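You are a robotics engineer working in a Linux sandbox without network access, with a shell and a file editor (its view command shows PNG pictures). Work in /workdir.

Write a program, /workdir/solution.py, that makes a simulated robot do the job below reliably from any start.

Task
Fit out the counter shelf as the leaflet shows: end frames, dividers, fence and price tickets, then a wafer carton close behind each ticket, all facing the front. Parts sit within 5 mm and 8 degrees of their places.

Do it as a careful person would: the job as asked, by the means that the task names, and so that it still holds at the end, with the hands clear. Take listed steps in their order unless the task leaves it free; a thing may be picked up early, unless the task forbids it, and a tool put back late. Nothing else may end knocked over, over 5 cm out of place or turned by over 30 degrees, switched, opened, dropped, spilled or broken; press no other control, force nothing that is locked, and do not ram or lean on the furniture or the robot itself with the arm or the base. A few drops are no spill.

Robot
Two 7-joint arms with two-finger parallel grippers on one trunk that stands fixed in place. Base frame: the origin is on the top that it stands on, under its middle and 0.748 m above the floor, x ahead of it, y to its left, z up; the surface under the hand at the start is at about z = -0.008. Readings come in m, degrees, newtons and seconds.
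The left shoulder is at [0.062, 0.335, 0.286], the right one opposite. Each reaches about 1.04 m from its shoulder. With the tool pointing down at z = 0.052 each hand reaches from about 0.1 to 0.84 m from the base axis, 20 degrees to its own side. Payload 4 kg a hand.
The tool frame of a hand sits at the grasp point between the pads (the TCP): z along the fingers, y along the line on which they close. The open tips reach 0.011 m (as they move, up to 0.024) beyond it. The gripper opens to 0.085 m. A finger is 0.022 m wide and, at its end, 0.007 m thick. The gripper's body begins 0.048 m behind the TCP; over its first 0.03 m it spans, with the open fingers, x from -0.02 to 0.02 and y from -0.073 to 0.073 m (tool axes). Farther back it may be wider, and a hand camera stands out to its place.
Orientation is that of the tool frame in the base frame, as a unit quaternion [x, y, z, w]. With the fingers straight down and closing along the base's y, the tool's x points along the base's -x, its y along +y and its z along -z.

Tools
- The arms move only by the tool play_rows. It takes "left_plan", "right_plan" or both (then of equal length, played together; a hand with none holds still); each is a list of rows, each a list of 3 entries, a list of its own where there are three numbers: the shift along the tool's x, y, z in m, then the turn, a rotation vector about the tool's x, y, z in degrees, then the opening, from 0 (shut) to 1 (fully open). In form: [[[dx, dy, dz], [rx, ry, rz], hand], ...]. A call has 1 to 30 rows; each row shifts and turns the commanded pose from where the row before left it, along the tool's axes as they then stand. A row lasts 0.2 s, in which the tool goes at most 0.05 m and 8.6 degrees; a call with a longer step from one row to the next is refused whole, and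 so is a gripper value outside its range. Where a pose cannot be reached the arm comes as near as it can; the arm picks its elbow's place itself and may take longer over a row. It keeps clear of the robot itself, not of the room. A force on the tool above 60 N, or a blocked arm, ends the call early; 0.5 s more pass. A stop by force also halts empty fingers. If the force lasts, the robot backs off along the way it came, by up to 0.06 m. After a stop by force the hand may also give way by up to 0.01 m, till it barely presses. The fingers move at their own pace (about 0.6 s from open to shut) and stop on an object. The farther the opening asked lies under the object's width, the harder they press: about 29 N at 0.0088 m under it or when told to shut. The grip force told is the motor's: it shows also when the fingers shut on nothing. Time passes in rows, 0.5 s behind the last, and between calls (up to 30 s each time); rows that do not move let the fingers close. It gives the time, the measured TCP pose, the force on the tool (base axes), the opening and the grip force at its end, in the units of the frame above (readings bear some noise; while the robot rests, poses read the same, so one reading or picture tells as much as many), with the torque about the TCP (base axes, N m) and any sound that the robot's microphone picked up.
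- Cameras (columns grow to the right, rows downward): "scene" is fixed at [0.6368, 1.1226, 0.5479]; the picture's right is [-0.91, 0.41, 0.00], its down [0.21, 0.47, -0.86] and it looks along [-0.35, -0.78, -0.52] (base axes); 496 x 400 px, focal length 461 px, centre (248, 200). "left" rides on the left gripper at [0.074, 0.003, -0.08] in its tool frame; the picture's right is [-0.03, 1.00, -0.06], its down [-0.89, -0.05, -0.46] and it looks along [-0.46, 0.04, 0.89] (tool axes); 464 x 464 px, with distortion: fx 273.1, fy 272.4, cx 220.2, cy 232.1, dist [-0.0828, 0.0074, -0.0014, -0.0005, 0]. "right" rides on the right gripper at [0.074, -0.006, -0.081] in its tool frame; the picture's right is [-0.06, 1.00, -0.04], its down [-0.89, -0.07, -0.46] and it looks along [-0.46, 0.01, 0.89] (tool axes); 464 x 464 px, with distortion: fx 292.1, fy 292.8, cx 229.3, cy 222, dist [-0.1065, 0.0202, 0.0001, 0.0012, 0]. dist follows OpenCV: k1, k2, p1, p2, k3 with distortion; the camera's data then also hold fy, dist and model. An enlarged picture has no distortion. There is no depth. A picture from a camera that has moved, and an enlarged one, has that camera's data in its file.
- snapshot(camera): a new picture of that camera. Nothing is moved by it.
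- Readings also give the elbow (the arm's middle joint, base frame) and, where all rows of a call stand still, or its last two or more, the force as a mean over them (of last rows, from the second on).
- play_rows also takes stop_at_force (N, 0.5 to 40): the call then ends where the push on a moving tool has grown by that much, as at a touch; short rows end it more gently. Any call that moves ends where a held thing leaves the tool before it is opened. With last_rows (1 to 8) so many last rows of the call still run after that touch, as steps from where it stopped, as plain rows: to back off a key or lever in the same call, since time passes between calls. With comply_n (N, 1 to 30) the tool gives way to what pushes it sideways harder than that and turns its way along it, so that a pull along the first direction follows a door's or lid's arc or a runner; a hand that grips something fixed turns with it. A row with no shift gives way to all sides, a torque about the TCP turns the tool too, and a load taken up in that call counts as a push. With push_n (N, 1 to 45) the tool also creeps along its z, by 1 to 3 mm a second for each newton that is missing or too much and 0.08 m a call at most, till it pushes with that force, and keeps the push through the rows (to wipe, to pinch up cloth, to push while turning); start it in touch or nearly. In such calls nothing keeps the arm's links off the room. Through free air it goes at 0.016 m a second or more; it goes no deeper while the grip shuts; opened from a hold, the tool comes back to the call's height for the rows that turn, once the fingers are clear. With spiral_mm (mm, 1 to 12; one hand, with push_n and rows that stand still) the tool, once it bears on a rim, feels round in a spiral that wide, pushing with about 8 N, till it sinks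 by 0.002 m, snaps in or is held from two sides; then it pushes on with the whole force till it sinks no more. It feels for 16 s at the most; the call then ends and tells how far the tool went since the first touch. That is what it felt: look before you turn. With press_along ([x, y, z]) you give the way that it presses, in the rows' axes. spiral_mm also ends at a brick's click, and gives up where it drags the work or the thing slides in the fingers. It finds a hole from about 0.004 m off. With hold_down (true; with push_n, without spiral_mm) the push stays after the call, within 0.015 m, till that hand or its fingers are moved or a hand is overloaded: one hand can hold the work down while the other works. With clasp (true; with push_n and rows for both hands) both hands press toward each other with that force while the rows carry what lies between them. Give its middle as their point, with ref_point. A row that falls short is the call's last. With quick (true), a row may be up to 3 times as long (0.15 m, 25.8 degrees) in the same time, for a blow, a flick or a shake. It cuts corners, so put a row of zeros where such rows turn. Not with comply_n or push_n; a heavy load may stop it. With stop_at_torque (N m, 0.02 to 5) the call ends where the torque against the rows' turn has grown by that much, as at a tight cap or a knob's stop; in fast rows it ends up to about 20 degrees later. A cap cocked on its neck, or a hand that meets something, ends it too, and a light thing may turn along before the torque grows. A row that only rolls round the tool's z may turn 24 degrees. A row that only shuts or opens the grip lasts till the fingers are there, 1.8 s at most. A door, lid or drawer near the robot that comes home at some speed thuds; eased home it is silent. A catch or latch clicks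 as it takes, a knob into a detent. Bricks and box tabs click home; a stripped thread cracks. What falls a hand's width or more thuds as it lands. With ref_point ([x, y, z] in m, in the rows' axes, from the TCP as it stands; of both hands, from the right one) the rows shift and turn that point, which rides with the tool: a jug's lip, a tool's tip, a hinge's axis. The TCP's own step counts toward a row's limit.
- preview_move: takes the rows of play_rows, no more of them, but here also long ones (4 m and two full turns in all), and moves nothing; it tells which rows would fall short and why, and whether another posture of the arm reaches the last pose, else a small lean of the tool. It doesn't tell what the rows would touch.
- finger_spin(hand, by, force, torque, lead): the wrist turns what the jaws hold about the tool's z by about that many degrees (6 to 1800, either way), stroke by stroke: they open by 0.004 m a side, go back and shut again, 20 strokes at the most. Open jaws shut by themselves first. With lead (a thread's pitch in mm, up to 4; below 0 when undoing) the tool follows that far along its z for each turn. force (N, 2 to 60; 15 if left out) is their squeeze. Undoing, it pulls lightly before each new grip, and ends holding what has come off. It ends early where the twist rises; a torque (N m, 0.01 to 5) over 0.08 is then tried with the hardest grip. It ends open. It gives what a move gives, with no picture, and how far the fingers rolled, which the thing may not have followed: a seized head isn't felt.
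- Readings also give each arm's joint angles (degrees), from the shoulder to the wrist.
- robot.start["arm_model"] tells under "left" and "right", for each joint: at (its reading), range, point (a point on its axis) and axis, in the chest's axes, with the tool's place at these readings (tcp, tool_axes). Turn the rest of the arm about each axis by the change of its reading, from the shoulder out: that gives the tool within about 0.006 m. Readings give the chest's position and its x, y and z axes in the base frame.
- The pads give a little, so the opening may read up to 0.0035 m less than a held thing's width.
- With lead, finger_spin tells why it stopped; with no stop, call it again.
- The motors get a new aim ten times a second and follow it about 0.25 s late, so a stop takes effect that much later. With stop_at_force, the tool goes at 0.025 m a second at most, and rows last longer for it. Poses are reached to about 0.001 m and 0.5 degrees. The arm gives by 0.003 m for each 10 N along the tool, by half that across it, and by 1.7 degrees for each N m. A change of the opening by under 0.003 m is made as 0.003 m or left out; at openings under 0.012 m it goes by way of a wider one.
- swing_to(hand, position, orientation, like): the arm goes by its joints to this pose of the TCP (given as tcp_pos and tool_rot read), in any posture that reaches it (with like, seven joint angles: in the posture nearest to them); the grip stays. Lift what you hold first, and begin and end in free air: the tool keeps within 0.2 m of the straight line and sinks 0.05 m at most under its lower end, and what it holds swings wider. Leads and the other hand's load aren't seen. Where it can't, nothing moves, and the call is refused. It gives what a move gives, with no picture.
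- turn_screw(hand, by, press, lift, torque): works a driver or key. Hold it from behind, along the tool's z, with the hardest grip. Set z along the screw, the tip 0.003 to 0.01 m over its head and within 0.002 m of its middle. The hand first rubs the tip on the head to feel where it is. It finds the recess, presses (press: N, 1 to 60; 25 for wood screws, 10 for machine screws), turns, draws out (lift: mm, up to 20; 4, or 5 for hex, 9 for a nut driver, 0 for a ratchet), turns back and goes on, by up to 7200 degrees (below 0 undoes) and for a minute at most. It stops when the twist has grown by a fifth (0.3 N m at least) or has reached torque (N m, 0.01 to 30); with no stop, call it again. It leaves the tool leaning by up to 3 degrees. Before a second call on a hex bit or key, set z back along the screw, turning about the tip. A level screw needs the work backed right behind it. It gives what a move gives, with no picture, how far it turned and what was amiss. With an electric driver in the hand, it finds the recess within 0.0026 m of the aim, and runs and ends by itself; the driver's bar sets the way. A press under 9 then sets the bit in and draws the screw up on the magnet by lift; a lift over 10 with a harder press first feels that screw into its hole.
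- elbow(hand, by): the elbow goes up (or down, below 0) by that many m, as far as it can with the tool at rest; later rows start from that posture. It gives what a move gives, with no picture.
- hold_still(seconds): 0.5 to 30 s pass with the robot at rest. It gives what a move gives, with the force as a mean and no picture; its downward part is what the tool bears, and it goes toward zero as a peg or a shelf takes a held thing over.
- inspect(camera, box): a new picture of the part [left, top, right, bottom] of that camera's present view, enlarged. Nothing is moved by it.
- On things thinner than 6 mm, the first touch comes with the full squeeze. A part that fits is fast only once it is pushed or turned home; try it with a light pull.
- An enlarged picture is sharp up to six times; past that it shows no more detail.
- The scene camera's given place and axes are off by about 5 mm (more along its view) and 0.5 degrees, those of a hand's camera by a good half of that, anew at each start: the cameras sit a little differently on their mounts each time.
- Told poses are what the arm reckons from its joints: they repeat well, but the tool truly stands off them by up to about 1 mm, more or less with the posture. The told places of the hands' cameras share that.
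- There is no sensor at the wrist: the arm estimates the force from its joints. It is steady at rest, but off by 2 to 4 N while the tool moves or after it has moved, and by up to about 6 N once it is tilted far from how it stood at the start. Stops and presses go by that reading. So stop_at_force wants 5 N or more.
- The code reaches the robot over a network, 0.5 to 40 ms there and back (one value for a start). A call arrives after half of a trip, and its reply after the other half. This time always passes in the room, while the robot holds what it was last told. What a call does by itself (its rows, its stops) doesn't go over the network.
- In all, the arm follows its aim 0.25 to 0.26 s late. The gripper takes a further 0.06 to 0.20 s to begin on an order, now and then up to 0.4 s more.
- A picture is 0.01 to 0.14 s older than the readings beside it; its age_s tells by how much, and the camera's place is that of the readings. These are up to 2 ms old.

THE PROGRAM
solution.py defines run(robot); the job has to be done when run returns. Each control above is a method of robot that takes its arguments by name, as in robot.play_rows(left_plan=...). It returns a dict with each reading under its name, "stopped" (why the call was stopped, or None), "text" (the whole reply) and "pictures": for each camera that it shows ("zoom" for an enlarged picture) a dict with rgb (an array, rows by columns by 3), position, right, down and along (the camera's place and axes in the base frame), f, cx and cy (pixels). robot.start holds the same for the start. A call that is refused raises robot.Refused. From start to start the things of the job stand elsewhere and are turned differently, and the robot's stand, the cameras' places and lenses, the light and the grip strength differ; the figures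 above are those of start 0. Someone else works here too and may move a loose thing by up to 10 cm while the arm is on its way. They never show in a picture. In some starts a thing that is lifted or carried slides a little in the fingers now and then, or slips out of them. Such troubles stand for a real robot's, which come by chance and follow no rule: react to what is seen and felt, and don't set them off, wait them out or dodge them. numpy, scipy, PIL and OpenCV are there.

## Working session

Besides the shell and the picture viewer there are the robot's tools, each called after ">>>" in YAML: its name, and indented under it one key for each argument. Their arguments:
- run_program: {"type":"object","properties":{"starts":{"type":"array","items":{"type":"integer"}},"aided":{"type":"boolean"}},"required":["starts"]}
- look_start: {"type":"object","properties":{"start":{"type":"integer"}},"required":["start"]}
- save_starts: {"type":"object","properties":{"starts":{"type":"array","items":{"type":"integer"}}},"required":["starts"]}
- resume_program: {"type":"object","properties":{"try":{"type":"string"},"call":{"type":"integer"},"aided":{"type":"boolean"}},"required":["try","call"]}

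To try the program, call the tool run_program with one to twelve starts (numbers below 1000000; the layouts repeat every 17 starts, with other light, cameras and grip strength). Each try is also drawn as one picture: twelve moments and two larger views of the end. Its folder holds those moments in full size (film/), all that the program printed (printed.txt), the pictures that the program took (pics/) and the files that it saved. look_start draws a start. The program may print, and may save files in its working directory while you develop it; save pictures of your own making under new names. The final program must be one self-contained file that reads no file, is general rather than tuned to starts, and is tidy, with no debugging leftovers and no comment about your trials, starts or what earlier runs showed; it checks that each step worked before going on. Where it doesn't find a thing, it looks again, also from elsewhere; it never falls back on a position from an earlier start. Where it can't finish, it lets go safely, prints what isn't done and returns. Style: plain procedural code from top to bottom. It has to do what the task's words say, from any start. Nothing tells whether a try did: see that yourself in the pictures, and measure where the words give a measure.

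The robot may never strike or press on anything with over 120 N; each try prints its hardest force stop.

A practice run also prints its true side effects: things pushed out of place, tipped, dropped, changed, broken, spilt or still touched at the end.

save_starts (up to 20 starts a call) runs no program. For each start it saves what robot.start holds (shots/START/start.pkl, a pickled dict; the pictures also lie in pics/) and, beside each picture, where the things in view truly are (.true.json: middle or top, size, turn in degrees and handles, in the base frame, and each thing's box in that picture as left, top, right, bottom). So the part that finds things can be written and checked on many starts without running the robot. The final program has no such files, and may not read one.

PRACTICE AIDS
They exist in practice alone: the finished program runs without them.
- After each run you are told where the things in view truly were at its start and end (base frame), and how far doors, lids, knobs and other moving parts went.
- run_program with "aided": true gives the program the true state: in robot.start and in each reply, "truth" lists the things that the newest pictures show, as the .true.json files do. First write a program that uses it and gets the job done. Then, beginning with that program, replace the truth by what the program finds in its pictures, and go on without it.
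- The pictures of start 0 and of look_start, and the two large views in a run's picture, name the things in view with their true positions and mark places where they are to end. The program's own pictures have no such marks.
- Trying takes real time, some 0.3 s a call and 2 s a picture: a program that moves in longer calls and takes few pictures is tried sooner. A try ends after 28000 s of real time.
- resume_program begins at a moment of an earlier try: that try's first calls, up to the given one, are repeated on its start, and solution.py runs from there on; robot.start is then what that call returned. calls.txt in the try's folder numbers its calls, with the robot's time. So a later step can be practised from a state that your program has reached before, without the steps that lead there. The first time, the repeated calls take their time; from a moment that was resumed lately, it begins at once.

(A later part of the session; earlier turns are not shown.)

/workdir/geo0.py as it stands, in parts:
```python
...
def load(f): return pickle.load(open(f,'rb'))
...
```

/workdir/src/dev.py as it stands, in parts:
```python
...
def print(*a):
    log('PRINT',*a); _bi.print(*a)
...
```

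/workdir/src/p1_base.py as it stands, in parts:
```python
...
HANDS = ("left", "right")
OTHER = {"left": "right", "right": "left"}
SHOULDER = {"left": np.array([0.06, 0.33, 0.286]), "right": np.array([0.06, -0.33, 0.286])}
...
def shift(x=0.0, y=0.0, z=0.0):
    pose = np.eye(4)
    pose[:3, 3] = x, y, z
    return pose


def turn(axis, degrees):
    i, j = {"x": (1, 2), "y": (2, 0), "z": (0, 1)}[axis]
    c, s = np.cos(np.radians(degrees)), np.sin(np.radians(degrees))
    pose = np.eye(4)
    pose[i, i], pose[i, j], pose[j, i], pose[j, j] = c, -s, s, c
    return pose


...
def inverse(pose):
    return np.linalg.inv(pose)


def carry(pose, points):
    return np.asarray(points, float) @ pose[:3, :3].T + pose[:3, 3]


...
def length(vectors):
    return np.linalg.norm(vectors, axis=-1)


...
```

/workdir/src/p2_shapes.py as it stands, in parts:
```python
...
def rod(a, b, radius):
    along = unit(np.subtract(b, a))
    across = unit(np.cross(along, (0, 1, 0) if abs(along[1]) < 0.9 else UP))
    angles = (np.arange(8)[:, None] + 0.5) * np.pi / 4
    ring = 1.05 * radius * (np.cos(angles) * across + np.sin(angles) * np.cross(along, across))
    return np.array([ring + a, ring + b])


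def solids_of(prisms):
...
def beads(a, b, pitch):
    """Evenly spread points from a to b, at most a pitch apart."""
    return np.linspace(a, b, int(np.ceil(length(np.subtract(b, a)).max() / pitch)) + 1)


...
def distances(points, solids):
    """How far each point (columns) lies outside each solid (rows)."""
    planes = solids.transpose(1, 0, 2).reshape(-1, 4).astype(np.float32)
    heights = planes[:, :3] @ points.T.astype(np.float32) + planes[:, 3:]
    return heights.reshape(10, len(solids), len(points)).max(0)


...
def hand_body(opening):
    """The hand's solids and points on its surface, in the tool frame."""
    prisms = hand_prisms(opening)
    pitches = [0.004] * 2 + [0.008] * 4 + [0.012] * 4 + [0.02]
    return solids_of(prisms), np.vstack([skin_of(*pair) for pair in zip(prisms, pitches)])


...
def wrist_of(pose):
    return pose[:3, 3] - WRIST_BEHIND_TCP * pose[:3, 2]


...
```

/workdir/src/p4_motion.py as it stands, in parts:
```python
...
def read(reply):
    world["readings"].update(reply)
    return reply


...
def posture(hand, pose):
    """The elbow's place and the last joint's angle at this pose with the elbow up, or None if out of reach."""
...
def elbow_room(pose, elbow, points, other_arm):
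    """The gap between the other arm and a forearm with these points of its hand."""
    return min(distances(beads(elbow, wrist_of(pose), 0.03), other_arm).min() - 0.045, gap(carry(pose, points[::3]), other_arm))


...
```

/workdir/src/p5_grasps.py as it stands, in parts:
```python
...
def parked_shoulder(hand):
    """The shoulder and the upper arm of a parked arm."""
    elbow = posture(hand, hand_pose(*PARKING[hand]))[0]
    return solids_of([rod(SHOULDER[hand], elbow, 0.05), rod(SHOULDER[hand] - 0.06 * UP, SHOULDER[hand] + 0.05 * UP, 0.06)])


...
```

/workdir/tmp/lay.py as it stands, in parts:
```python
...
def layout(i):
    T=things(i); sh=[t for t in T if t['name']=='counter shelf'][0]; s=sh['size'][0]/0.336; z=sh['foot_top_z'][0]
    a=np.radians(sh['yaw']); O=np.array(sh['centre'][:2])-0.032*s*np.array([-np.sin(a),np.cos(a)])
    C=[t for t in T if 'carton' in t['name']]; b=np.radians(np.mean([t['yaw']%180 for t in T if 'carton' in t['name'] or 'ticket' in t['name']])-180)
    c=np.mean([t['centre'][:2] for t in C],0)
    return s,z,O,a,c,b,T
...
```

>>> run_program:
  starts: [0,1,2,3]
  aided: true

```text
start 0: the program ran to its end; ended at 58 s after 1543 calls; force stops 0; side effects: none; picture: runs/016_start0/film.png
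truly, at the start (base frame, m): counter shelf middle [0.319, 0.304, 0.066], turned -134.0 degrees; wire fence middle [0.542, 0.602, 0.024], turned -40.0 degrees; tall end frame middle [0.57, 0.453, 0.045], turned -130.0 degrees; tall end frame middle [0.526, 0.49, 0.045], turned -130.0 degrees; low wire divider middle [0.48, 0.53, 0.026], turned -130.0 degrees; low wire divider middle [0.435, 0.568, 0.026], turned -130.0 degrees; low wire divider middle [0.391, 0.605, 0.026], turned -130.0 degrees; raspberry wafer carton middle [0.073, 0.087, 0.056], turned 48.0 degrees; yellow price ticket middle [0.085, 0.194, 0.02], turned 48.0 degrees; honey wafer carton middle [0.119, 0.045, 0.056], turned 48.0 degrees; green price ticket middle [0.027, 0.129, 0.02], turned 48.0 degrees; pandan wafer carton middle [0.178, 0.109, 0.056], turned -132.0 degrees; purple price ticket middle [0.053, 0.223, 0.02], turned 48.0 degrees; taro wafer carton middle [0.131, 0.151, 0.056], turned -133.0 degrees; counter shelf leaflet middle [0.561, 0.068, 0.125], turned -147.0 degrees; drilled block middle [0.496, 0.548, 0.001], turned -130.0 degrees
truly, at the end (base frame, m): counter shelf middle [0.319, 0.304, 0.066], turned -134.0 degrees; wire fence middle [0.542, 0.602, 0.024], turned -40.0 degrees; tall end frame middle [0.57, 0.453, 0.045], turned -130.0 degrees; tall end frame middle [0.526, 0.49, 0.045], turned -130.0 degrees; low wire divider middle [0.48, 0.53, 0.026], turned -130.0 degrees; low wire divider middle [0.435, 0.568, 0.026], turned -130.0 degrees; low wire divider middle [0.391, 0.605, 0.026], turned -130.0 degrees; red price ticket middle [-0.005, 0.159, 0.02], turned 48.0 degrees; raspberry wafer carton middle [0.073, 0.087, 0.056], turned 48.0 degrees; yellow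 price ticket middle [0.085, 0.194, 0.02], turned 48.0 degrees; honey wafer carton middle [0.119, 0.045, 0.056], turned 48.0 degrees; green price ticket middle [0.027, 0.129, 0.02], turned 48.0 degrees; pandan wafer carton middle [0.178, 0.109, 0.056], turned -132.0 degrees; purple price ticket middle [0.053, 0.223, 0.02], turned 48.0 degrees; taro wafer carton middle [0.131, 0.151, 0.056], turned -133.0 degrees; delivery insert middle [0.091, 0.129, 0.002], turned -132.0 degrees

start 1: the program ran to its end; ended at 22 s after 1542 calls; force stops 0; side effects: none; picture: runs/016_start1/film.png
truly, at the start (base frame, m): counter shelf middle [0.35, 0.327, 0.082], turned -131.0 degrees; wire fence middle [0.589, 0.629, 0.035], turned -36.0 degrees; tall end frame middle [0.631, 0.466, 0.058], turned -126.0 degrees; tall end frame middle [0.58, 0.504, 0.058], turned -126.0 degrees; low wire divider middle [0.525, 0.544, 0.037], turned -126.0 degrees; low wire divider middle [0.474, 0.582, 0.037], turned -126.0 degrees; low wire divider middle [0.422, 0.62, 0.037], turned -126.0 degrees; red price ticket middle [0.084, 0.228, 0.031], turned 50.0 degrees; raspberry wafer carton middle [0.165, 0.034, 0.071], turned -130.0 degrees; yellow price ticket middle [0.059, 0.124, 0.031], turned 50.0 degrees; honey wafer carton middle [0.112, 0.079, 0.071], turned -130.0 degrees; green price ticket middle [0.121, 0.197, 0.031], turned 50.0 degrees; pandan wafer carton middle [0.174, 0.152, 0.071], turned 50.0 degrees; purple price ticket middle [0.022, 0.155, 0.031], turned 50.0 degrees; taro wafer carton middle [0.227, 0.107, 0.071], turned 50.0 degrees; drilled block middle [0.542, 0.565, 0.009], turned -126.0 degrees
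truly, at the end (base frame, m): counter shelf middle [0.35, 0.327, 0.082], turned -131.0 degrees; wire fence middle [0.589, 0.629, 0.035], turned -36.0 degrees; tall end frame middle [0.631, 0.466, 0.058], turned -126.0 degrees; tall end frame middle [0.58, 0.504, 0.058], turned -126.0 degrees; low wire divider middle [0.525, 0.544, 0.037], turned -126.0 degrees; low wire divider middle [0.474, 0.582, 0.037], turned -126.0 degrees; low wire divider middle [0.422, 0.62, 0.037], turned -126.0 degrees; red price ticket middle [0.084, 0.228, 0.031], turned 50.0 degrees; raspberry wafer carton middle [0.165, 0.034, 0.071], turned -130.0 degrees; yellow price ticket middle [0.059, 0.124, 0.031], turned 50.0 degrees; honey wafer carton middle [0.112, 0.079, 0.071], turned -130.0 degrees; green price ticket middle [0.121, 0.197, 0.031], turned 50.0 degrees; pandan wafer carton middle [0.174, 0.152, 0.071], turned 50.0 degrees; purple price ticket middle [0.022, 0.155, 0.031], turned 50.0 degrees; taro wafer carton middle [0.227, 0.107, 0.071], turned 50.0 degrees; delivery insert middle [0.131, 0.126, 0.01], turned -130.0 degrees

start 2: the program ran to its end; ended at 40 s after 1542 calls; force stops 0; side effects: none; picture: runs/016_start2/film.png
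truly, at the start (base frame, m): counter shelf middle [0.389, 0.354, 0.069], turned -136.0 degrees; wire fence middle [0.575, 0.656, 0.028], turned -29.0 degrees; tall end frame middle [0.63, 0.518, 0.048], turned -119.0 degrees; tall end frame middle [0.581, 0.545, 0.048], turned -119.0 degrees; low wire divider middle [0.528, 0.574, 0.03], turned -119.0 degrees; low wire divider middle [0.479, 0.602, 0.03], turned -119.0 degrees; low wire divider middle [0.429, 0.629, 0.03], turned -119.0 degrees; red price ticket middle [0.077, 0.147, 0.024], turned -132.0 degrees; raspberry wafer carton middle [0.122, 0.105, 0.059], turned -132.0 degrees; yellow price ticket middle [0.134, 0.209, 0.024], turned 48.0 degrees; honey wafer carton middle [0.167, 0.064, 0.059], turned 48.0 degrees; green price ticket middle [0.102, 0.238, 0.024], turned 48.0 degrees; pandan wafer carton middle [0.225, 0.127, 0.059], turned -132.0 degrees; purple price ticket middle [0.045, 0.175, 0.024], turned -132.0 degrees; taro wafer carton middle [0.179, 0.168, 0.059], turned 48.0 degrees; counter shelf leaflet middle [0.581, 0.077, 0.129], turned -118.0 degrees
truly, at the end (base frame, m): counter shelf middle [0.389, 0.354, 0.069], turned -136.0 degrees; wire fence middle [0.575, 0.656, 0.028], turned -29.0 degrees; tall end frame middle [0.63, 0.518, 0.048], turned -119.0 degrees; tall end frame middle [0.581, 0.545, 0.048], turned -119.0 degrees; low wire divider middle [0.528, 0.574, 0.03], turned -119.0 degrees; low wire divider middle [0.479, 0.602, 0.03], turned -119.0 degrees; low wire divider middle [0.429, 0.629, 0.03], turned -119.0 degrees; red price ticket middle [0.077, 0.147, 0.024], turned -132.0 degrees; raspberry wafer carton middle [0.122, 0.105, 0.059], turned -132.0 degrees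; yellow price ticket middle [0.134, 0.209, 0.024], turned 48.0 degrees; honey wafer carton middle [0.167, 0.064, 0.059], turned 48.0 degrees; green price ticket middle [0.102, 0.238, 0.024], turned 48.0 degrees; pandan wafer carton middle [0.225, 0.127, 0.059], turned -132.0 degrees; purple price ticket middle [0.045, 0.175, 0.024], turned -132.0 degrees; taro wafer carton middle [0.179, 0.168, 0.059], turned 48.0 degrees; delivery insert middle [0.14, 0.146, 0.006], turned -132.0 degrees

start 3: the program ran to its end; ended at 23 s after 1542 calls; force stops 0; side effects: none; picture: runs/016_start3/film.png
truly, at the start (base frame, m): counter shelf middle [0.342, 0.341, 0.07], turned -122.0 degrees; wire fence middle [0.581, 0.63, 0.026], turned -25.0 degrees; tall end frame middle [0.651, 0.489, 0.048], turned -115.0 degrees; tall end frame middle [0.596, 0.514, 0.048], turned -115.0 degrees; low wire divider middle [0.538, 0.54, 0.028], turned -115.0 degrees; low wire divider middle [0.483, 0.565, 0.028], turned -115.0 degrees; low wire divider middle [0.429, 0.591, 0.028], turned -115.0 degrees; red price ticket middle [0.038, 0.166, 0.022], turned 47.0 degrees; raspberry wafer carton middle [0.167, 0.046, 0.059], turned 47.0 degrees; yellow price ticket middle [0.132, 0.201, 0.022], turned 47.0 degrees; honey wafer carton middle [0.228, 0.113, 0.059], turned 47.0 degrees; green price ticket middle [0.071, 0.135, 0.022], turned -133.0 degrees; pandan wafer carton middle [0.18, 0.157, 0.059], turned -133.0 degrees; purple price ticket middle [0.099, 0.232, 0.022], turned -133.0 degrees; taro wafer carton middle [0.119, 0.091, 0.059], turned 47.0 degrees; drilled block middle [0.55, 0.563, 0.002], turned -115.0 degrees
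truly, at the end (base frame, m): counter shelf middle [0.342, 0.341, 0.07], turned -122.0 degrees; wire fence middle [0.581, 0.63, 0.026], turned -25.0 degrees; tall end frame middle [0.651, 0.489, 0.048], turned -115.0 degrees; tall end frame middle [0.596, 0.514, 0.048], turned -115.0 degrees; low wire divider middle [0.538, 0.54, 0.028], turned -115.0 degrees; low wire divider middle [0.483, 0.565, 0.028], turned -115.0 degrees; low wire divider middle [0.429, 0.591, 0.028], turned -115.0 degrees; red price ticket middle [0.038, 0.166, 0.022], turned 47.0 degrees; raspberry wafer carton middle [0.167, 0.046, 0.059], turned 47.0 degrees; yellow price ticket middle [0.132, 0.201, 0.022], turned 47.0 degrees; honey wafer carton middle [0.228, 0.113, 0.059], turned 47.0 degrees; green price ticket middle [0.071, 0.135, 0.022], turned -133.0 degrees; pandan wafer carton middle [0.18, 0.157, 0.059], turned -133.0 degrees; purple price ticket middle [0.099, 0.232, 0.022], turned -133.0 degrees; taro wafer carton middle [0.119, 0.091, 0.059], turned 47.0 degrees; delivery insert middle [0.139, 0.134, 0.003], turned -133.0 degrees
```

```bash
cd /workdir; cut -c1-300 runs/016_start0/log.txt | head; cat > tmp/an6.py <<'EOF'
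exec(open('/workdir/off.py').read())
import re
D=sum([pickle.load(open(f,'rb')) for f in glob.glob('/workdir/runs/016_*/prev.pk')],[])
R={}
for i,k,h,side,kind,lean,T,n,tx in D:
    m=re.search(r'fall short: row ([0-9, ]+)',tx)
    c=2 if not m or n not in [int(x) for x in m.group(1).split(',')] else 1 if 'another posture' in tx else 0
    R[i,k,h,kind,lean]=max(c,R.get((i,k,h,kind,lean),0))
for h in HANDS:
  print(h,'face -60 -45 -32 -20 -10 0 10 20 32 45 60 : edge -20 0 10 20 32')
  for i in sorted({d[0] for d in D}):
    print('%2d'%i,*[''.join('.+#'[R[i,k,h,'f',l]] for l in(-60,-45,-32,-20,-10,0,10,20,32,45,60))+':'+''.join('.+#'[R[i,k,h,'e',l]] for l in(-20,0,10,20,32))+(' |' if k==3 else '') for k in range(8)])
EOF
python tmp/an6.py
```

```text
[  4.3 v2] right [64.2, 2.5, 10.0, 97.8, -0.4, 79.7, 5.9] [ 0.2498 -0.0601  0.3404 60.1006 -0.0991 -0.0574] time: 4.3
left_tcp_pos: [0.4275, 0.4579, 0.3416]
left_tool_rot: [0.0, 1.0, -0.001, 0.0]
left_contact_force: [-0.3, -0.2, -0.5]
left_wrist_torque: [0.02, -0.01, 0.01]
left_grip_width: 0.0853
left_grip_
[ 11.4 v2] left [-16.3, -0.8, 43.1, 101.1, 0.7, 79.3, 9.2] [ 0.2201  0.6002  0.34   50.0548 -0.2008  0.1592] time: 11.4
left_tcp_pos: [0.2201, 0.6002, 0.34]
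left_tool_rot: [0.906, 0.423, 0.001, -0.002]
left face -60 -45 -32 -20 -10 0 10 20 32 45 60 : edge -20 0 10 20 32
 0 .......++..:...## ......+....:..+++ ........+++:....+ ......+++++:...++ | #######....:##### ######.....:.#### ####.......:...## ###........:...##
 1 +......++..:...## ......++...:..+++ ........+.+:....+ ......++.++:...++ | ########...:##### #######....:##### #####......:..### ####......+:...##
 2 ##......+..:...## ......++...:..##+ ........+++:....# .......+.++:...++ | +#######...:##### #######....:##### ######.....:.#### #####......:..###
 4 ###......++:...## +.......+.+:...## ...........:....# ........+++:....+ | .+#######..:##### +#######...:##### #######....:##### #####......:..###
 5 +.......++.:...## .......+...:...## ...........:....+ .......+.++:....+ | +#######...:##### #######....:##### ######.....:.#### ####......+:...##
 6 ##.......+.:...## +......+...:...## ...........:....# .......++++:....+ | +#######...:##### #######....:##### ######.....:.#### ####.......:...##
 9 ##.......+.:...## +......+...:...## ...........:....# .......++++:....+ | +#######...:##### #######....:##### ######.....:+#### #####......:...##
12 ##......+++:...## +......++++:...++ ...........:....+ .......++++:....+ | +#######...:##### #######....:##### ######.....:.#### #####......:...##
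13 ###......+.:...## +......++..:...## ...........:....# ........+++:....+ | +########..:##### ########...:##### #######....:##### #####......:..###
14 ###......+.:...## +......++.+:...## #..........:....# ........+++:....+ | +########..:##### #######....:##### ######.....:.#### #####......:..###
15 .......++..:...## ......+....:..+++ ........+++:....+ ......++.+.:...++ | #######....:##### ######.....:.#### #####......:...## ###........:....#
16 +......++..:...## .....++....:.++++ .......++++:....+ ......+.++.:..+++ | #######....:##### ######.....:.#### ####.......:...+# ###........:....#
right face -60 -45 -32 -20 -10 0 10 20 32 45 60 : edge -20 0 10 20 32
 0 ....####..+:.#### +######....:##### .....+###++:.+### ....###++++:##### | .......+###:..... ......+####:..++# .....####++:.#### ...+##.....:.####
 1 ..++#####..:.#### +######....:##### .....++##.+:.++## ...####..++:##### | ........###:..... .......####:..... .....+#####:.+### ....###++..:.####
 2 ..+######..:.#### .#######...:##### .......+#.+:..+## ....####.++:##### | ........+##:..... .......+###:..... ......+####:..++# .....######:.####
 4 ...##+...++:.#### ..+++####.+:.#### ...........:...## ......+###+:.++## | ..........#:..... .........#.:..... .......+#..:....# ......+....:..+##
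 5 ......+##..:.#### .+######...:##### ...........:...+# ....####.++:+#### | ........+##:..... .......+###:..... ......#####:..+## ....+####++:+####
 6 .......+##.:.#### .++#####...:##### ...........:...+# ....####+++:.#### | .........##:..... .......+#..:..... ......+#...:...+# .....##....:.####
 9 ..+....+##.:.#### .++#####...:##### ...........:...+# .....####++:.#### | .........##:..... .......+#..:..... ......+#...:...+# .....+#....:.+###
12 ..+++####.+:.#### +#######.++:##### ...........:..+## ....#####++:+#### | ........###:..... .......###+:....+ .....+#####:.+### ....+####+.:.####
13 ...#+++++#.:.#### .+++####...:.#### ...........:...## .....+###++:.#### | ........+##:..... .......+###:..... ......+####:...+# .....+#####:.####
14 ..+#######.:.#### .+######..+:.#### ...........:..+## .....+###++:.#### | ........+##:..... .......####:..... ......#####:..+## ....+######:.####
15 ...+#####..:.#### +######....:##### .....+###.+:.+### ...####..+.:##### | ........#+.:..... .......#...:....+ .....+#....:.+### ....+......:.+###
16 .+++####...:+#### +######....:##### .....####++:.#### ...####..+.:##### | ........#..:..... .......#...:...+# .....+#....:.+### ...........:...##
```

```bash
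cd /workdir; head -8 runs/016_start0/calls.txt | cut -c1-200; head -3 runs/016_start[123]/calls.txt >/dev/null; grep -h "^\[" runs/016_start[123]/log.txt | cut -c1-80; cat > tmp/an7.py <<'EOF'
exec(open('/workdir/off.py').read())
import re
sys.path.insert(0,'/workdir/tmp'); from lay import things,layout
D=sum([pickle.load(open(f,'rb')) for f in glob.glob('/workdir/runs/016_*/prev.pk')],[])
rows=[]
for i,k,h,side,kind,lean,T,n,tx in D:
    m=re.search(r'fall short: row ([0-9, ]+)',tx)
    c=2 if not m or n not in [int(x) for x in m.group(1).split(',')] else 1 if 'another posture' in tx else 0
    a=posture(h,T)
    if a and kind=='f' and abs(lean)<50:
        P=carry(T,hand_body(0.016)[1]); col=length((P[P[:,2]<0.34]-SHOULDER['left'])[:,:2]).min()
        P2=carry(T,hand_body(0.085)[1]); low=carry(inverse(T),P2)[:,2]>-0.1; col2=length((P2[low]-SHOULDER['left'])[:,:2]).min()
        er=elbow_room(T,a[0],hand_body(0.016)[1],parked_shoulder(OTHER[h]))
        pole=distances(np.vstack([beads(a[0],wrist_of(T),0.02),beads(wrist_of(T),T[:3,3],0.02),beads(a[0],SHOULDER[h],0.02)]),solids_of([rod((0,0,0.1),(-0.136,0,0.647),0.001)])).min()
        rows.append((h=='right',c,col,col2,er,pole,i,k,lean,side,'other arm' in tx,'body' in tx))
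A=np.array(rows,float); R=A[A[:,0]==1]
def hist(name,M,j,edges):
    print(name,*['%d:%s'%(1000*a,'/'.join(str(int(((M[:,j]>=a)&(M[:,j]<b)&(M[:,1]==c)).sum())) for c in(2,1,0))) for a,b in zip(edges,edges[1:])])
hist('col',R[(R[:,4]>0.04)],2,np.arange(0.04,0.101,0.005))
hist('col2',R[(R[:,4]>0.04)],3,np.arange(0.04,0.101,0.005))
hist('elbow',R[R[:,2]>0.08],4,np.arange(-0.03,0.056,0.005))
hist('pole',R[(R[:,2]>0.08)&(R[:,4]>0.04)],5,np.arange(0,0.2,0.015))
L=A[(A[:,0]==0)]; hist('Lcol pockets',L[L[:,7]>3],2,np.arange(0.04,0.2,0.01)); hist('Lcol slots',L[L[:,7]<4],2,np.arange(0.04,0.2,0.01))
for i in range(17):
    s,z,O,a,c,b,T=layout(i); I=shift(*c,z)@turn('z',np.degrees(b)); lf=[t for t in T if 'leaflet' in t['name']]; ins=[t for t in T if 'insert' in t['name']]
    SH=shift(*O,z)@turn('z',np.degrees(a)); rel=lambda p:(1000*carry(inverse(I),p))[...,:2].round().astype(int).tolist()
    print(i,'leaf',lf and rel(carry(shift(*lf[0]['centre'])@turn('z',lf[0]['yaw']),np.array(lf[0]['size'])*(.5,-.5,0))),'shelf',rel(carry(SH,s*np.array([(.168,-.048,0),(.168,.124,0)]))),'pole',rel((0,0,0)),'ins',ins and (rel(ins[0]['centre']),(np.array(ins[0]['size'])/s).round(3)))
EOF
python tmp/an7.py
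```

```text
1 0.0 s snapshot
2 0.1 s snapshot
3 0.1 s preview_move
4 4.3 s play_rows
5 4.3 s preview_move
6 8.8 s play_rows
7 11.4 s swing_to
8 11.4 s preview_move
[  4.4 v2] right [62.9, 2.5, 8.7, 98.0, -0.4, 79.4, 5.9] [ 0.2499 -0.0603  0.339
[  8.9 v2] left [-28.0, -0.5, 31.5, 101.0, 0.3, 79.2, 9.6] [ 0.22    0.5995  0.3
[  4.2 v2] right [65.8, 2.4, 11.6, 98.0, -0.4, 79.5, 5.8] [ 0.2498 -0.0602  0.34
[  8.8 v2] left [-46.0, 0.1, 13.9, 100.3, -0.2, 79.5, 9.7] [ 0.22    0.5997  0.3
[  4.2 v2] right [65.6, 2.4, 11.6, 98.0, -0.5, 79.5, 6.3] [ 0.2505 -0.0605  0.34
[  8.7 v2] left [-36.6, 0.1, 23.2, 100.1, 0.1, 79.8, 9.9] [ 0.2201  0.6006  0.34
col 40:0/0/1 45:0/0/3 49:0/0/3 54:0/0/3 59:0/1/4 64:0/2/2 69:2/6/0 74:8/2/0 79:9/0/2 84:19/1/0 89:11/2/3 94:11/3/2
col2 40:0/0/1 45:0/0/3 49:0/0/0 54:0/3/3 59:3/7/2 64:10/0/0 69:19/2/0 74:2/0/5 79:13/6/2 84:11/0/0 89:9/2/0 94:8/3/2
elbow -30:0/0/0 -24:0/0/0 -19:0/0/0 -14:0/0/0 -9:0/0/0 -4:0/0/0 0:1/0/0 5:0/0/0 10:4/0/0 15:14/1/0 20:30/1/0 25:51/1/0 30:41/1/0 35:28/0/1 40:30/4/2 45:20/6/1 50:159/51/82
pole 0:3/11/29 15:0/14/26 30:5/2/17 45:10/2/13 60:20/6/0 75:26/0/0 90:14/0/0 105:22/0/0 120:18/0/0 135:8/0/0 150:6/0/0 164:5/0/0 180:29/12/0
Lcol pockets 40:0/0/0 50:0/0/0 60:0/0/0 70:2/0/0 80:0/0/0 90:2/0/0 100:1/0/0 110:1/0/0 120:4/0/0 130:8/0/0 140:11/0/0 150:16/0/0 160:6/0/0 170:11/0/0 180:13/0/0
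Lcol slots 40:0/0/1 50:0/0/2 60:0/0/4 70:0/0/2 80:3/6/1 90:2/5/3 100:2/5/2 110:1/4/2 120:0/10/6 130:0/5/3 140:0/6/6 150:0/5/2 160:0/6/3 170:0/5/3 180:0/1/3
0 leaf [-92, 196] shelf [[-123, -77], [-118, 89]] pole [157, -27] ins []
1 leaf [] shelf [[-118, -100], [-115, 83]] pole [180, -70] ins []
2 leaf [-17, 286] shelf [[-168, -86], [-157, 77]] pole [202, -51] ins []
3 leaf [] shelf [[-109, -87], [-142, 83]] pole [193, -57] ins []
4 leaf [-39, 225] shelf [[-159, -157], [-116, 8]] pole [250, -19] ins []
5 leaf [] shelf [[-115, -95], [-116, 89]] pole [217, -56] ins []
6 leaf [] shelf [[-119, -130], [-114, 48]] pole [225, -42] ins []
7 leaf [-89, 205] shelf [[-134, -24], [-145, 146]] pole [161, -19] ins []
8 leaf [-198, 216] shelf [[-111, -131], [-114, 39]] pole [230, -28] ins ([0, -47], array([0.18, 0.22, 0.02]))
9 leaf [-36, 194] shelf [[-137, -128], [-114, 38]] pole [230, -38] ins []
10 leaf [-24, 178] shelf [[-110, -54], [-137, 113]] pole [189, -2] ins ([-1, -46], array([0.18, 0.22, 0.02]))
11 leaf [28, 276] shelf [[-136, -80], [-150, 80]] pole [160, -58] ins ([0, -44], array([0.18, 0.22, 0.02]))
12 leaf [] shelf [[-141, -105], [-135, 57]] pole [193, -4] ins []
13 leaf [] shelf [[-133, -85], [-119, 74]] pole [250, -35] ins []
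14 leaf [] shelf [[-122, -90], [-137, 71]] pole [236, -20] ins []
15 leaf [-24, 214] shelf [[-128, -125], [-119, 50]] pole [171, -55] ins []
16 leaf [-95, 225] shelf [[-129, -148], [-117, 27]] pole [153, -50] ins []
```

```bash
cd /workdir; ls -la src tmp | head -100; wc -l src/*.py; cat src/p1_base.py
```

```text
src:
total 148
drwxr-xr-x 3 agent agent  4096 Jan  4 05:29 .
drwxr-xr-x 9 agent agent  4096 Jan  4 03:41 ..
-rw-r--r-- 1 agent agent  4515 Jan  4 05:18 dev.py
drwxr-xr-x 2 agent agent  4096 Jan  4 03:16 old
-rw-r--r-- 1 agent agent  4890 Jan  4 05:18 p1_base.py
-rw-r--r-- 1 agent agent  7976 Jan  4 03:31 p2_shapes.py
-rw-r--r-- 1 agent agent 21853 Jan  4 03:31 p3_vision.py
-rw-r--r-- 1 agent agent 13051 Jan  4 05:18 p4_motion.py
-rw-r--r-- 1 agent agent  9908 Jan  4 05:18 p5_grasps.py
-rw-r--r-- 1 agent agent  8687 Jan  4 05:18 p6_survey.py
-rw-r--r-- 1 agent agent 13693 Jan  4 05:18 p7_job.py
-rw-r--r-- 1 agent agent  2229 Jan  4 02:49 x1.py
-rw-r--r-- 1 agent agent  3824 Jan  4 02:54 x2.py
-rw-r--r-- 1 agent agent  4221 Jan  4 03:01 x3.py
-rw-r--r-- 1 agent agent  6150 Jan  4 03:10 x4.py
-rw-r--r-- 1 agent agent   755 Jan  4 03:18 x5.py
-rw-r--r-- 1 agent agent  2612 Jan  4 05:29 x6.py

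tmp:
total 11996
drwxr-xr-x 2 agent agent    4096 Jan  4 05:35 .
drwxr-xr-x 9 agent agent    4096 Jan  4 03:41 ..
-rw-r--r-- 1 agent agent 1232739 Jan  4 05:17 a.png
-rw-r--r-- 1 agent agent     727 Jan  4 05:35 an6.py
-rw-r--r-- 1 agent agent    2229 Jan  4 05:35 an7.py
-rw-r--r-- 1 agent agent 2000672 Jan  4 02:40 b.png
-rw-r--r-- 1 agent agent     551 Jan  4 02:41 ba.pk
-rw-r--r-- 1 agent agent    3363 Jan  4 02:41 ba.py
-rw-r--r-- 1 agent agent     570 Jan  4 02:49 c1.py
-rw-r--r-- 1 agent agent    1089 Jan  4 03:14 col.py
-rw-r--r-- 1 agent agent     571 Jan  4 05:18 ed.py
-rw-r--r-- 1 agent agent     925 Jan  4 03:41 f2.py
-rw-r--r-- 1 agent agent     763 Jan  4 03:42 f3.py
-rw-r--r-- 1 agent agent    1040 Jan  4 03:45 f4.py
-rw-r--r-- 1 agent agent    1424 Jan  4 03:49 f5.py
-rw-r--r-- 1 agent agent    1403 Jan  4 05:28 f6.py
-rw-r--r-- 1 agent agent    4638 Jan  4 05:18 fake.py
-rw-r--r-- 1 agent agent    1462 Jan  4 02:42 lay.py
-rwxr-xr-x 1 agent agent     295 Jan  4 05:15 lg.sh
-rw-r--r-- 1 agent agent    1554 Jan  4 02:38 m1.py
-rw-r--r-- 1 agent agent    2144 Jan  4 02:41 m2.py
-rw-r--r-- 1 agent agent    1455 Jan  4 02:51 m3.py
-rw-r--r-- 1 agent agent    1829 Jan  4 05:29 mk6.py
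-rw-r--r-- 1 agent agent    1200 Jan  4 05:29 o1.txt
-rw-r--r-- 1 agent agent     707 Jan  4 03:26 o118.txt
-rw-r--r-- 1 agent agent     742 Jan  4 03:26 o12.txt
-rw-r--r-- 1 agent agent    1069 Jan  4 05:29 o2.txt
-rw-r--r-- 1 agent agent     634 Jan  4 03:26 o27.txt
-rw-r--r-- 1 agent agent     753 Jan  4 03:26 o4.txt
-rw-r--r-- 1 agent agent     622 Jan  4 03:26 o45.txt
-rw-r--r-- 1 agent agent     757 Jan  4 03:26 o7.txt
-rw-r--r-- 1 agent agent    1627 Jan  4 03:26 parts_014_start118.pk
-rw-r--r-- 1 agent agent    1627 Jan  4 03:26 parts_014_start12.pk
-rw-r--r-- 1 agent agent    1627 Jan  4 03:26 parts_014_start27.pk
-rw-r--r-- 1 agent agent    1627 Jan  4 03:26 parts_014_start4.pk
-rw-r--r-- 1 agent agent    1627 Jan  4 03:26 parts_014_start45.pk
-rw-r--r-- 1 agent agent    1627 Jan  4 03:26 parts_014_start7.pk
-rw-r--r-- 1 agent agent     770 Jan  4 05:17 pk.py
-rw-r--r-- 1 agent agent 2588989 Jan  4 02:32 scenes0.png
-rw-r--r-- 1 agent agent 2247986 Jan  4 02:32 scenes1.png
-rw-r--r-- 1 agent agent     878 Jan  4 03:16 t1.py
-rw-r--r-- 1 agent agent    1507 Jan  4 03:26 t2.py
-rw-r--r-- 1 agent agent     423 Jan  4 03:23 t3.py
-rw-r--r-- 1 agent agent     710 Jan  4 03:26 t4.py
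-rw-r--r-- 1 agent agent     791 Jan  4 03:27 t5.py
-rw-r--r-- 1 agent agent    1897 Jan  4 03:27 t6.py
-rw-r--r-- 1 agent agent    1020 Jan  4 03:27 t7.py
-rw-r--r-- 1 agent agent     855 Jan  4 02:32 tab.py
-rw-r--r-- 1 agent agent  234629 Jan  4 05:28 tab0.pk
-rw-r--r-- 1 agent agent  234629 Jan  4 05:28 tab1.pk
-rw-r--r-- 1 agent agent  234629 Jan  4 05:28 tab10.pk
-rw-r--r-- 1 agent agent  232005 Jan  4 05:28 tab11.pk
-rw-r--r-- 1 agent agent  232005 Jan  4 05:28 tab12.pk
-rw-r--r-- 1 agent agent  232005 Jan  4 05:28 tab13.pk
-rw-r--r-- 1 agent agent  232005 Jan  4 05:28 tab14.pk
-rw-r--r-- 1 agent agent  234629 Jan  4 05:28 tab15.pk
-rw-r--r-- 1 agent agent  234629 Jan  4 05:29 tab16.pk
-rw-r--r-- 1 agent agent  232005 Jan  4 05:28 tab2.pk
-rw-r--r-- 1 agent agent  234629 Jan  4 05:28 tab3.pk
-rw-r--r-- 1 agent agent  234629 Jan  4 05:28 tab4.pk
-rw-r--r-- 1 agent agent  234629 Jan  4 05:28 tab5.pk
-rw-r--r-- 1 agent agent  234629 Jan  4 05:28 tab6.pk
-rw-r--r-- 1 agent agent  234629 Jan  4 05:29 tab7.pk
-rw-r--r-- 1 agent agent  234629 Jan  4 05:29 tab8.pk
-rw-r--r-- 1 agent agent  234629 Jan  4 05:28 tab9.pk
-rw-r--r-- 1 agent agent     224 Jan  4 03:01 v1.py
    74 src/dev.py
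   135 src/p1_base.py
   170 src/p2_shapes.py
   410 src/p3_vision.py
   283 src/p4_motion.py
   174 src/p5_grasps.py
   164 src/p6_survey.py
   319 src/p7_job.py
    35 src/x1.py
    55 src/x2.py
    67 src/x3.py
    82 src/x4.py
    11 src/x5.py
    19 src/x6.py
  1998 total
"""Fit out the counter shelf in the leaflet's order: end frames, dividers, tickets, fence, cartons.

Lengths are in metres and angles in degrees. A pose is a 4 x 4 matrix in the base frame. The frame
of a part has its origin under the middle of its foot, x along it, -y to its front and z up.
"""
import functools
import itertools

import cv2
import numpy as np
from scipy.ndimage import gaussian_filter1d, map_coordinates, maximum_filter, maximum_filter1d
from scipy.optimize import least_squares
from scipy.spatial import cKDTree
from scipy.spatial.transform import Rotation

# The kit at its nominal size; the true size is measured on the shelf. The shelf's origin lies on
# the counter under its middle front socket.
COLOURS = ("red", "yellow", "green", "purple")  # left to right, as on the leaflet
LANES = (-0.117, -0.039, 0.039, 0.117)
RAILS = (-0.156, -0.078, 0.0, 0.078, 0.156)
SOCKETS = np.array([(x, y, 0.05) for y in (0.0, 0.1) for x in RAILS]
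                   + [(-0.148, -0.024, 0.05), (0.148, -0.024, 0.05)])
RIM_INNER, RIM_OUTER = 0.0044, 0.0068
SIZE = {"end frame": (0.104, 0.004, 0.102), "divider": (0.104, 0.004, 0.062),
        "fence": (0.3, 0.004, 0.059), "ticket": (0.06, 0.003, 0.05), "carton": (0.06, 0.03, 0.125)}
BARS = {"end frame": (0.026, 0.0555, 0.085), "divider": (0.026, 0.045), "fence": (0.026, 0.042)}
SUPPLY_FLOOR, SUPPLY_TOP = 0.004, 0.019
# How busy and how light the print on a front (-1) or a back (1) is at each tenth of the height.
PRINTS = {("ticket", -1): ((0.3, 0.6, 0.9, 1.0, 1.0, 0.5, 0.3, 0.7, 0.5), (0.5, 0.3, -0.3, -0.4, 0.0, 0.7, -0.7, 0.6, -0.4)),
          ("ticket", 1): ((0.0,) * 9, (0.0,) * 9),
          ("carton", -1): ((0.3, 0.2, 0.2, 0.3, 0.3, 0.4, 0.8, 0.8, 0.3), (-0.3, -0.6, 0.3, 0.5, -0.9, 0.2, 1.0, -0.8, -0.2)),
          ("carton", 1): ((0.4, 0.8, 0.9, 0.9, 0.5, 0.1, 0.3, 0.3, 0.1), (-0.5, -0.2, 0.2, 0.8, 0.1, -0.9, 0.3, 0.6, -0.3))}

# The robot.
HANDS = ("left", "right")
OTHER = {"left": "right", "right": "left"}
SHOULDER = {"left": np.array([0.06, 0.33, 0.286]), "right": np.array([0.06, -0.33, 0.286])}
UPPER_ARM, FOREARM, WRIST_BEHIND_TCP = 0.4208, 0.3143, 0.3095
FULL_OPENING = 0.085
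PARKING = {"left": (0.22, 0.6, 0.34, 50), "right": (0.25, -0.06, 0.34, 60)}
PARKED_JOINTS = {"left": [-39, 0, 20, 101, 0, 80, 10], "right": [55, 3, 0, 97, 0, 79, 4]}

# What a detour is worth when grasps are weighed against each other.
EXTRA_CARRY, HAND_OVER = 4, 16

UP = np.array([0.0, 0.0, 1.0])
world = {}
chance = np.random.default_rng(0)


class Trouble(Exception):
    """A step did not work out."""


# ---------------------------------------------------------------- geometry

def shift(x=0.0, y=0.0, z=0.0):
    pose = np.eye(4)
    pose[:3, 3] = x, y, z
    return pose


def turn(axis, degrees):
    i, j = {"x": (1, 2), "y": (2, 0), "z": (0, 1)}[axis]
    c, s = np.cos(np.radians(degrees)), np.sin(np.radians(degrees))
    pose = np.eye(4)
    pose[i, i], pose[i, j], pose[j, i], pose[j, j] = c, -s, s, c
    return pose


def nudge(six):
    """The pose made of a shift and a rotation vector (in radians)."""
    pose = shift(*six[:3])
    pose[:3, :3] = cv2.Rodrigues(np.array(six[3:6], float))[0]
    return pose


def about(pivot, change):
    """A change given in the pivot's frame, as it acts in the frame that the pivot is given in."""
    return pivot @ change @ inverse(pivot)


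def inverse(pose):
    return np.linalg.inv(pose)


def carry(pose, points):
    return np.asarray(points, float) @ pose[:3, :3].T + pose[:3, 3]


def rotation_vector(pose):
    return np.degrees(Rotation.from_matrix(pose[:3, :3]).as_rotvec())


def yaw_of(pose):
    return np.degrees(np.arctan2(pose[1, 0], pose[0, 0]))


def wrapped(degrees):
    return (degrees + 180) % 360 - 180


def length(vectors):
    return np.linalg.norm(vectors, axis=-1)


def unit(vectors):
    return vectors / np.maximum(length(vectors), 1e-12)[..., None]


def scaled(x=0.0, y=0.0, z=0.0):
    """A shift given in the kit's nominal measures."""
    return shift(*world["scale"] * np.array([x, y, z]))


def size_of(kind):
    return world["scale"] * np.array(SIZE[kind])


def corners(size, floor=0.0):
    """The corners of a box that stands on its frame's origin, from the height floor up."""
    return np.array([(x * size[0], y * size[1], z)
                     for z in (floor, size[2]) for x in (-0.5, 0.5) for y in (-0.5, 0.5)])


def hand_pose(x, y, z, heading, tilt=0.0, lean=0.0):
    """Fingers down, the camera's side toward heading; tilt leans the wrist to that side."""
    return shift(x, y, z) @ turn("z", heading) @ turn("x", 180 + lean) @ turn("y", -tilt)


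def hand_numbers(pose):
    """The arguments of hand_pose that give this pose."""
    heading = np.arctan2(pose[0, 1], -pose[1, 1])
    tilt = np.arctan2(-pose[2, 0], -pose[2, 2])
    return np.r_[pose[:3, 3], np.degrees([heading, tilt, np.arcsin(-pose[2, 1])])]
```

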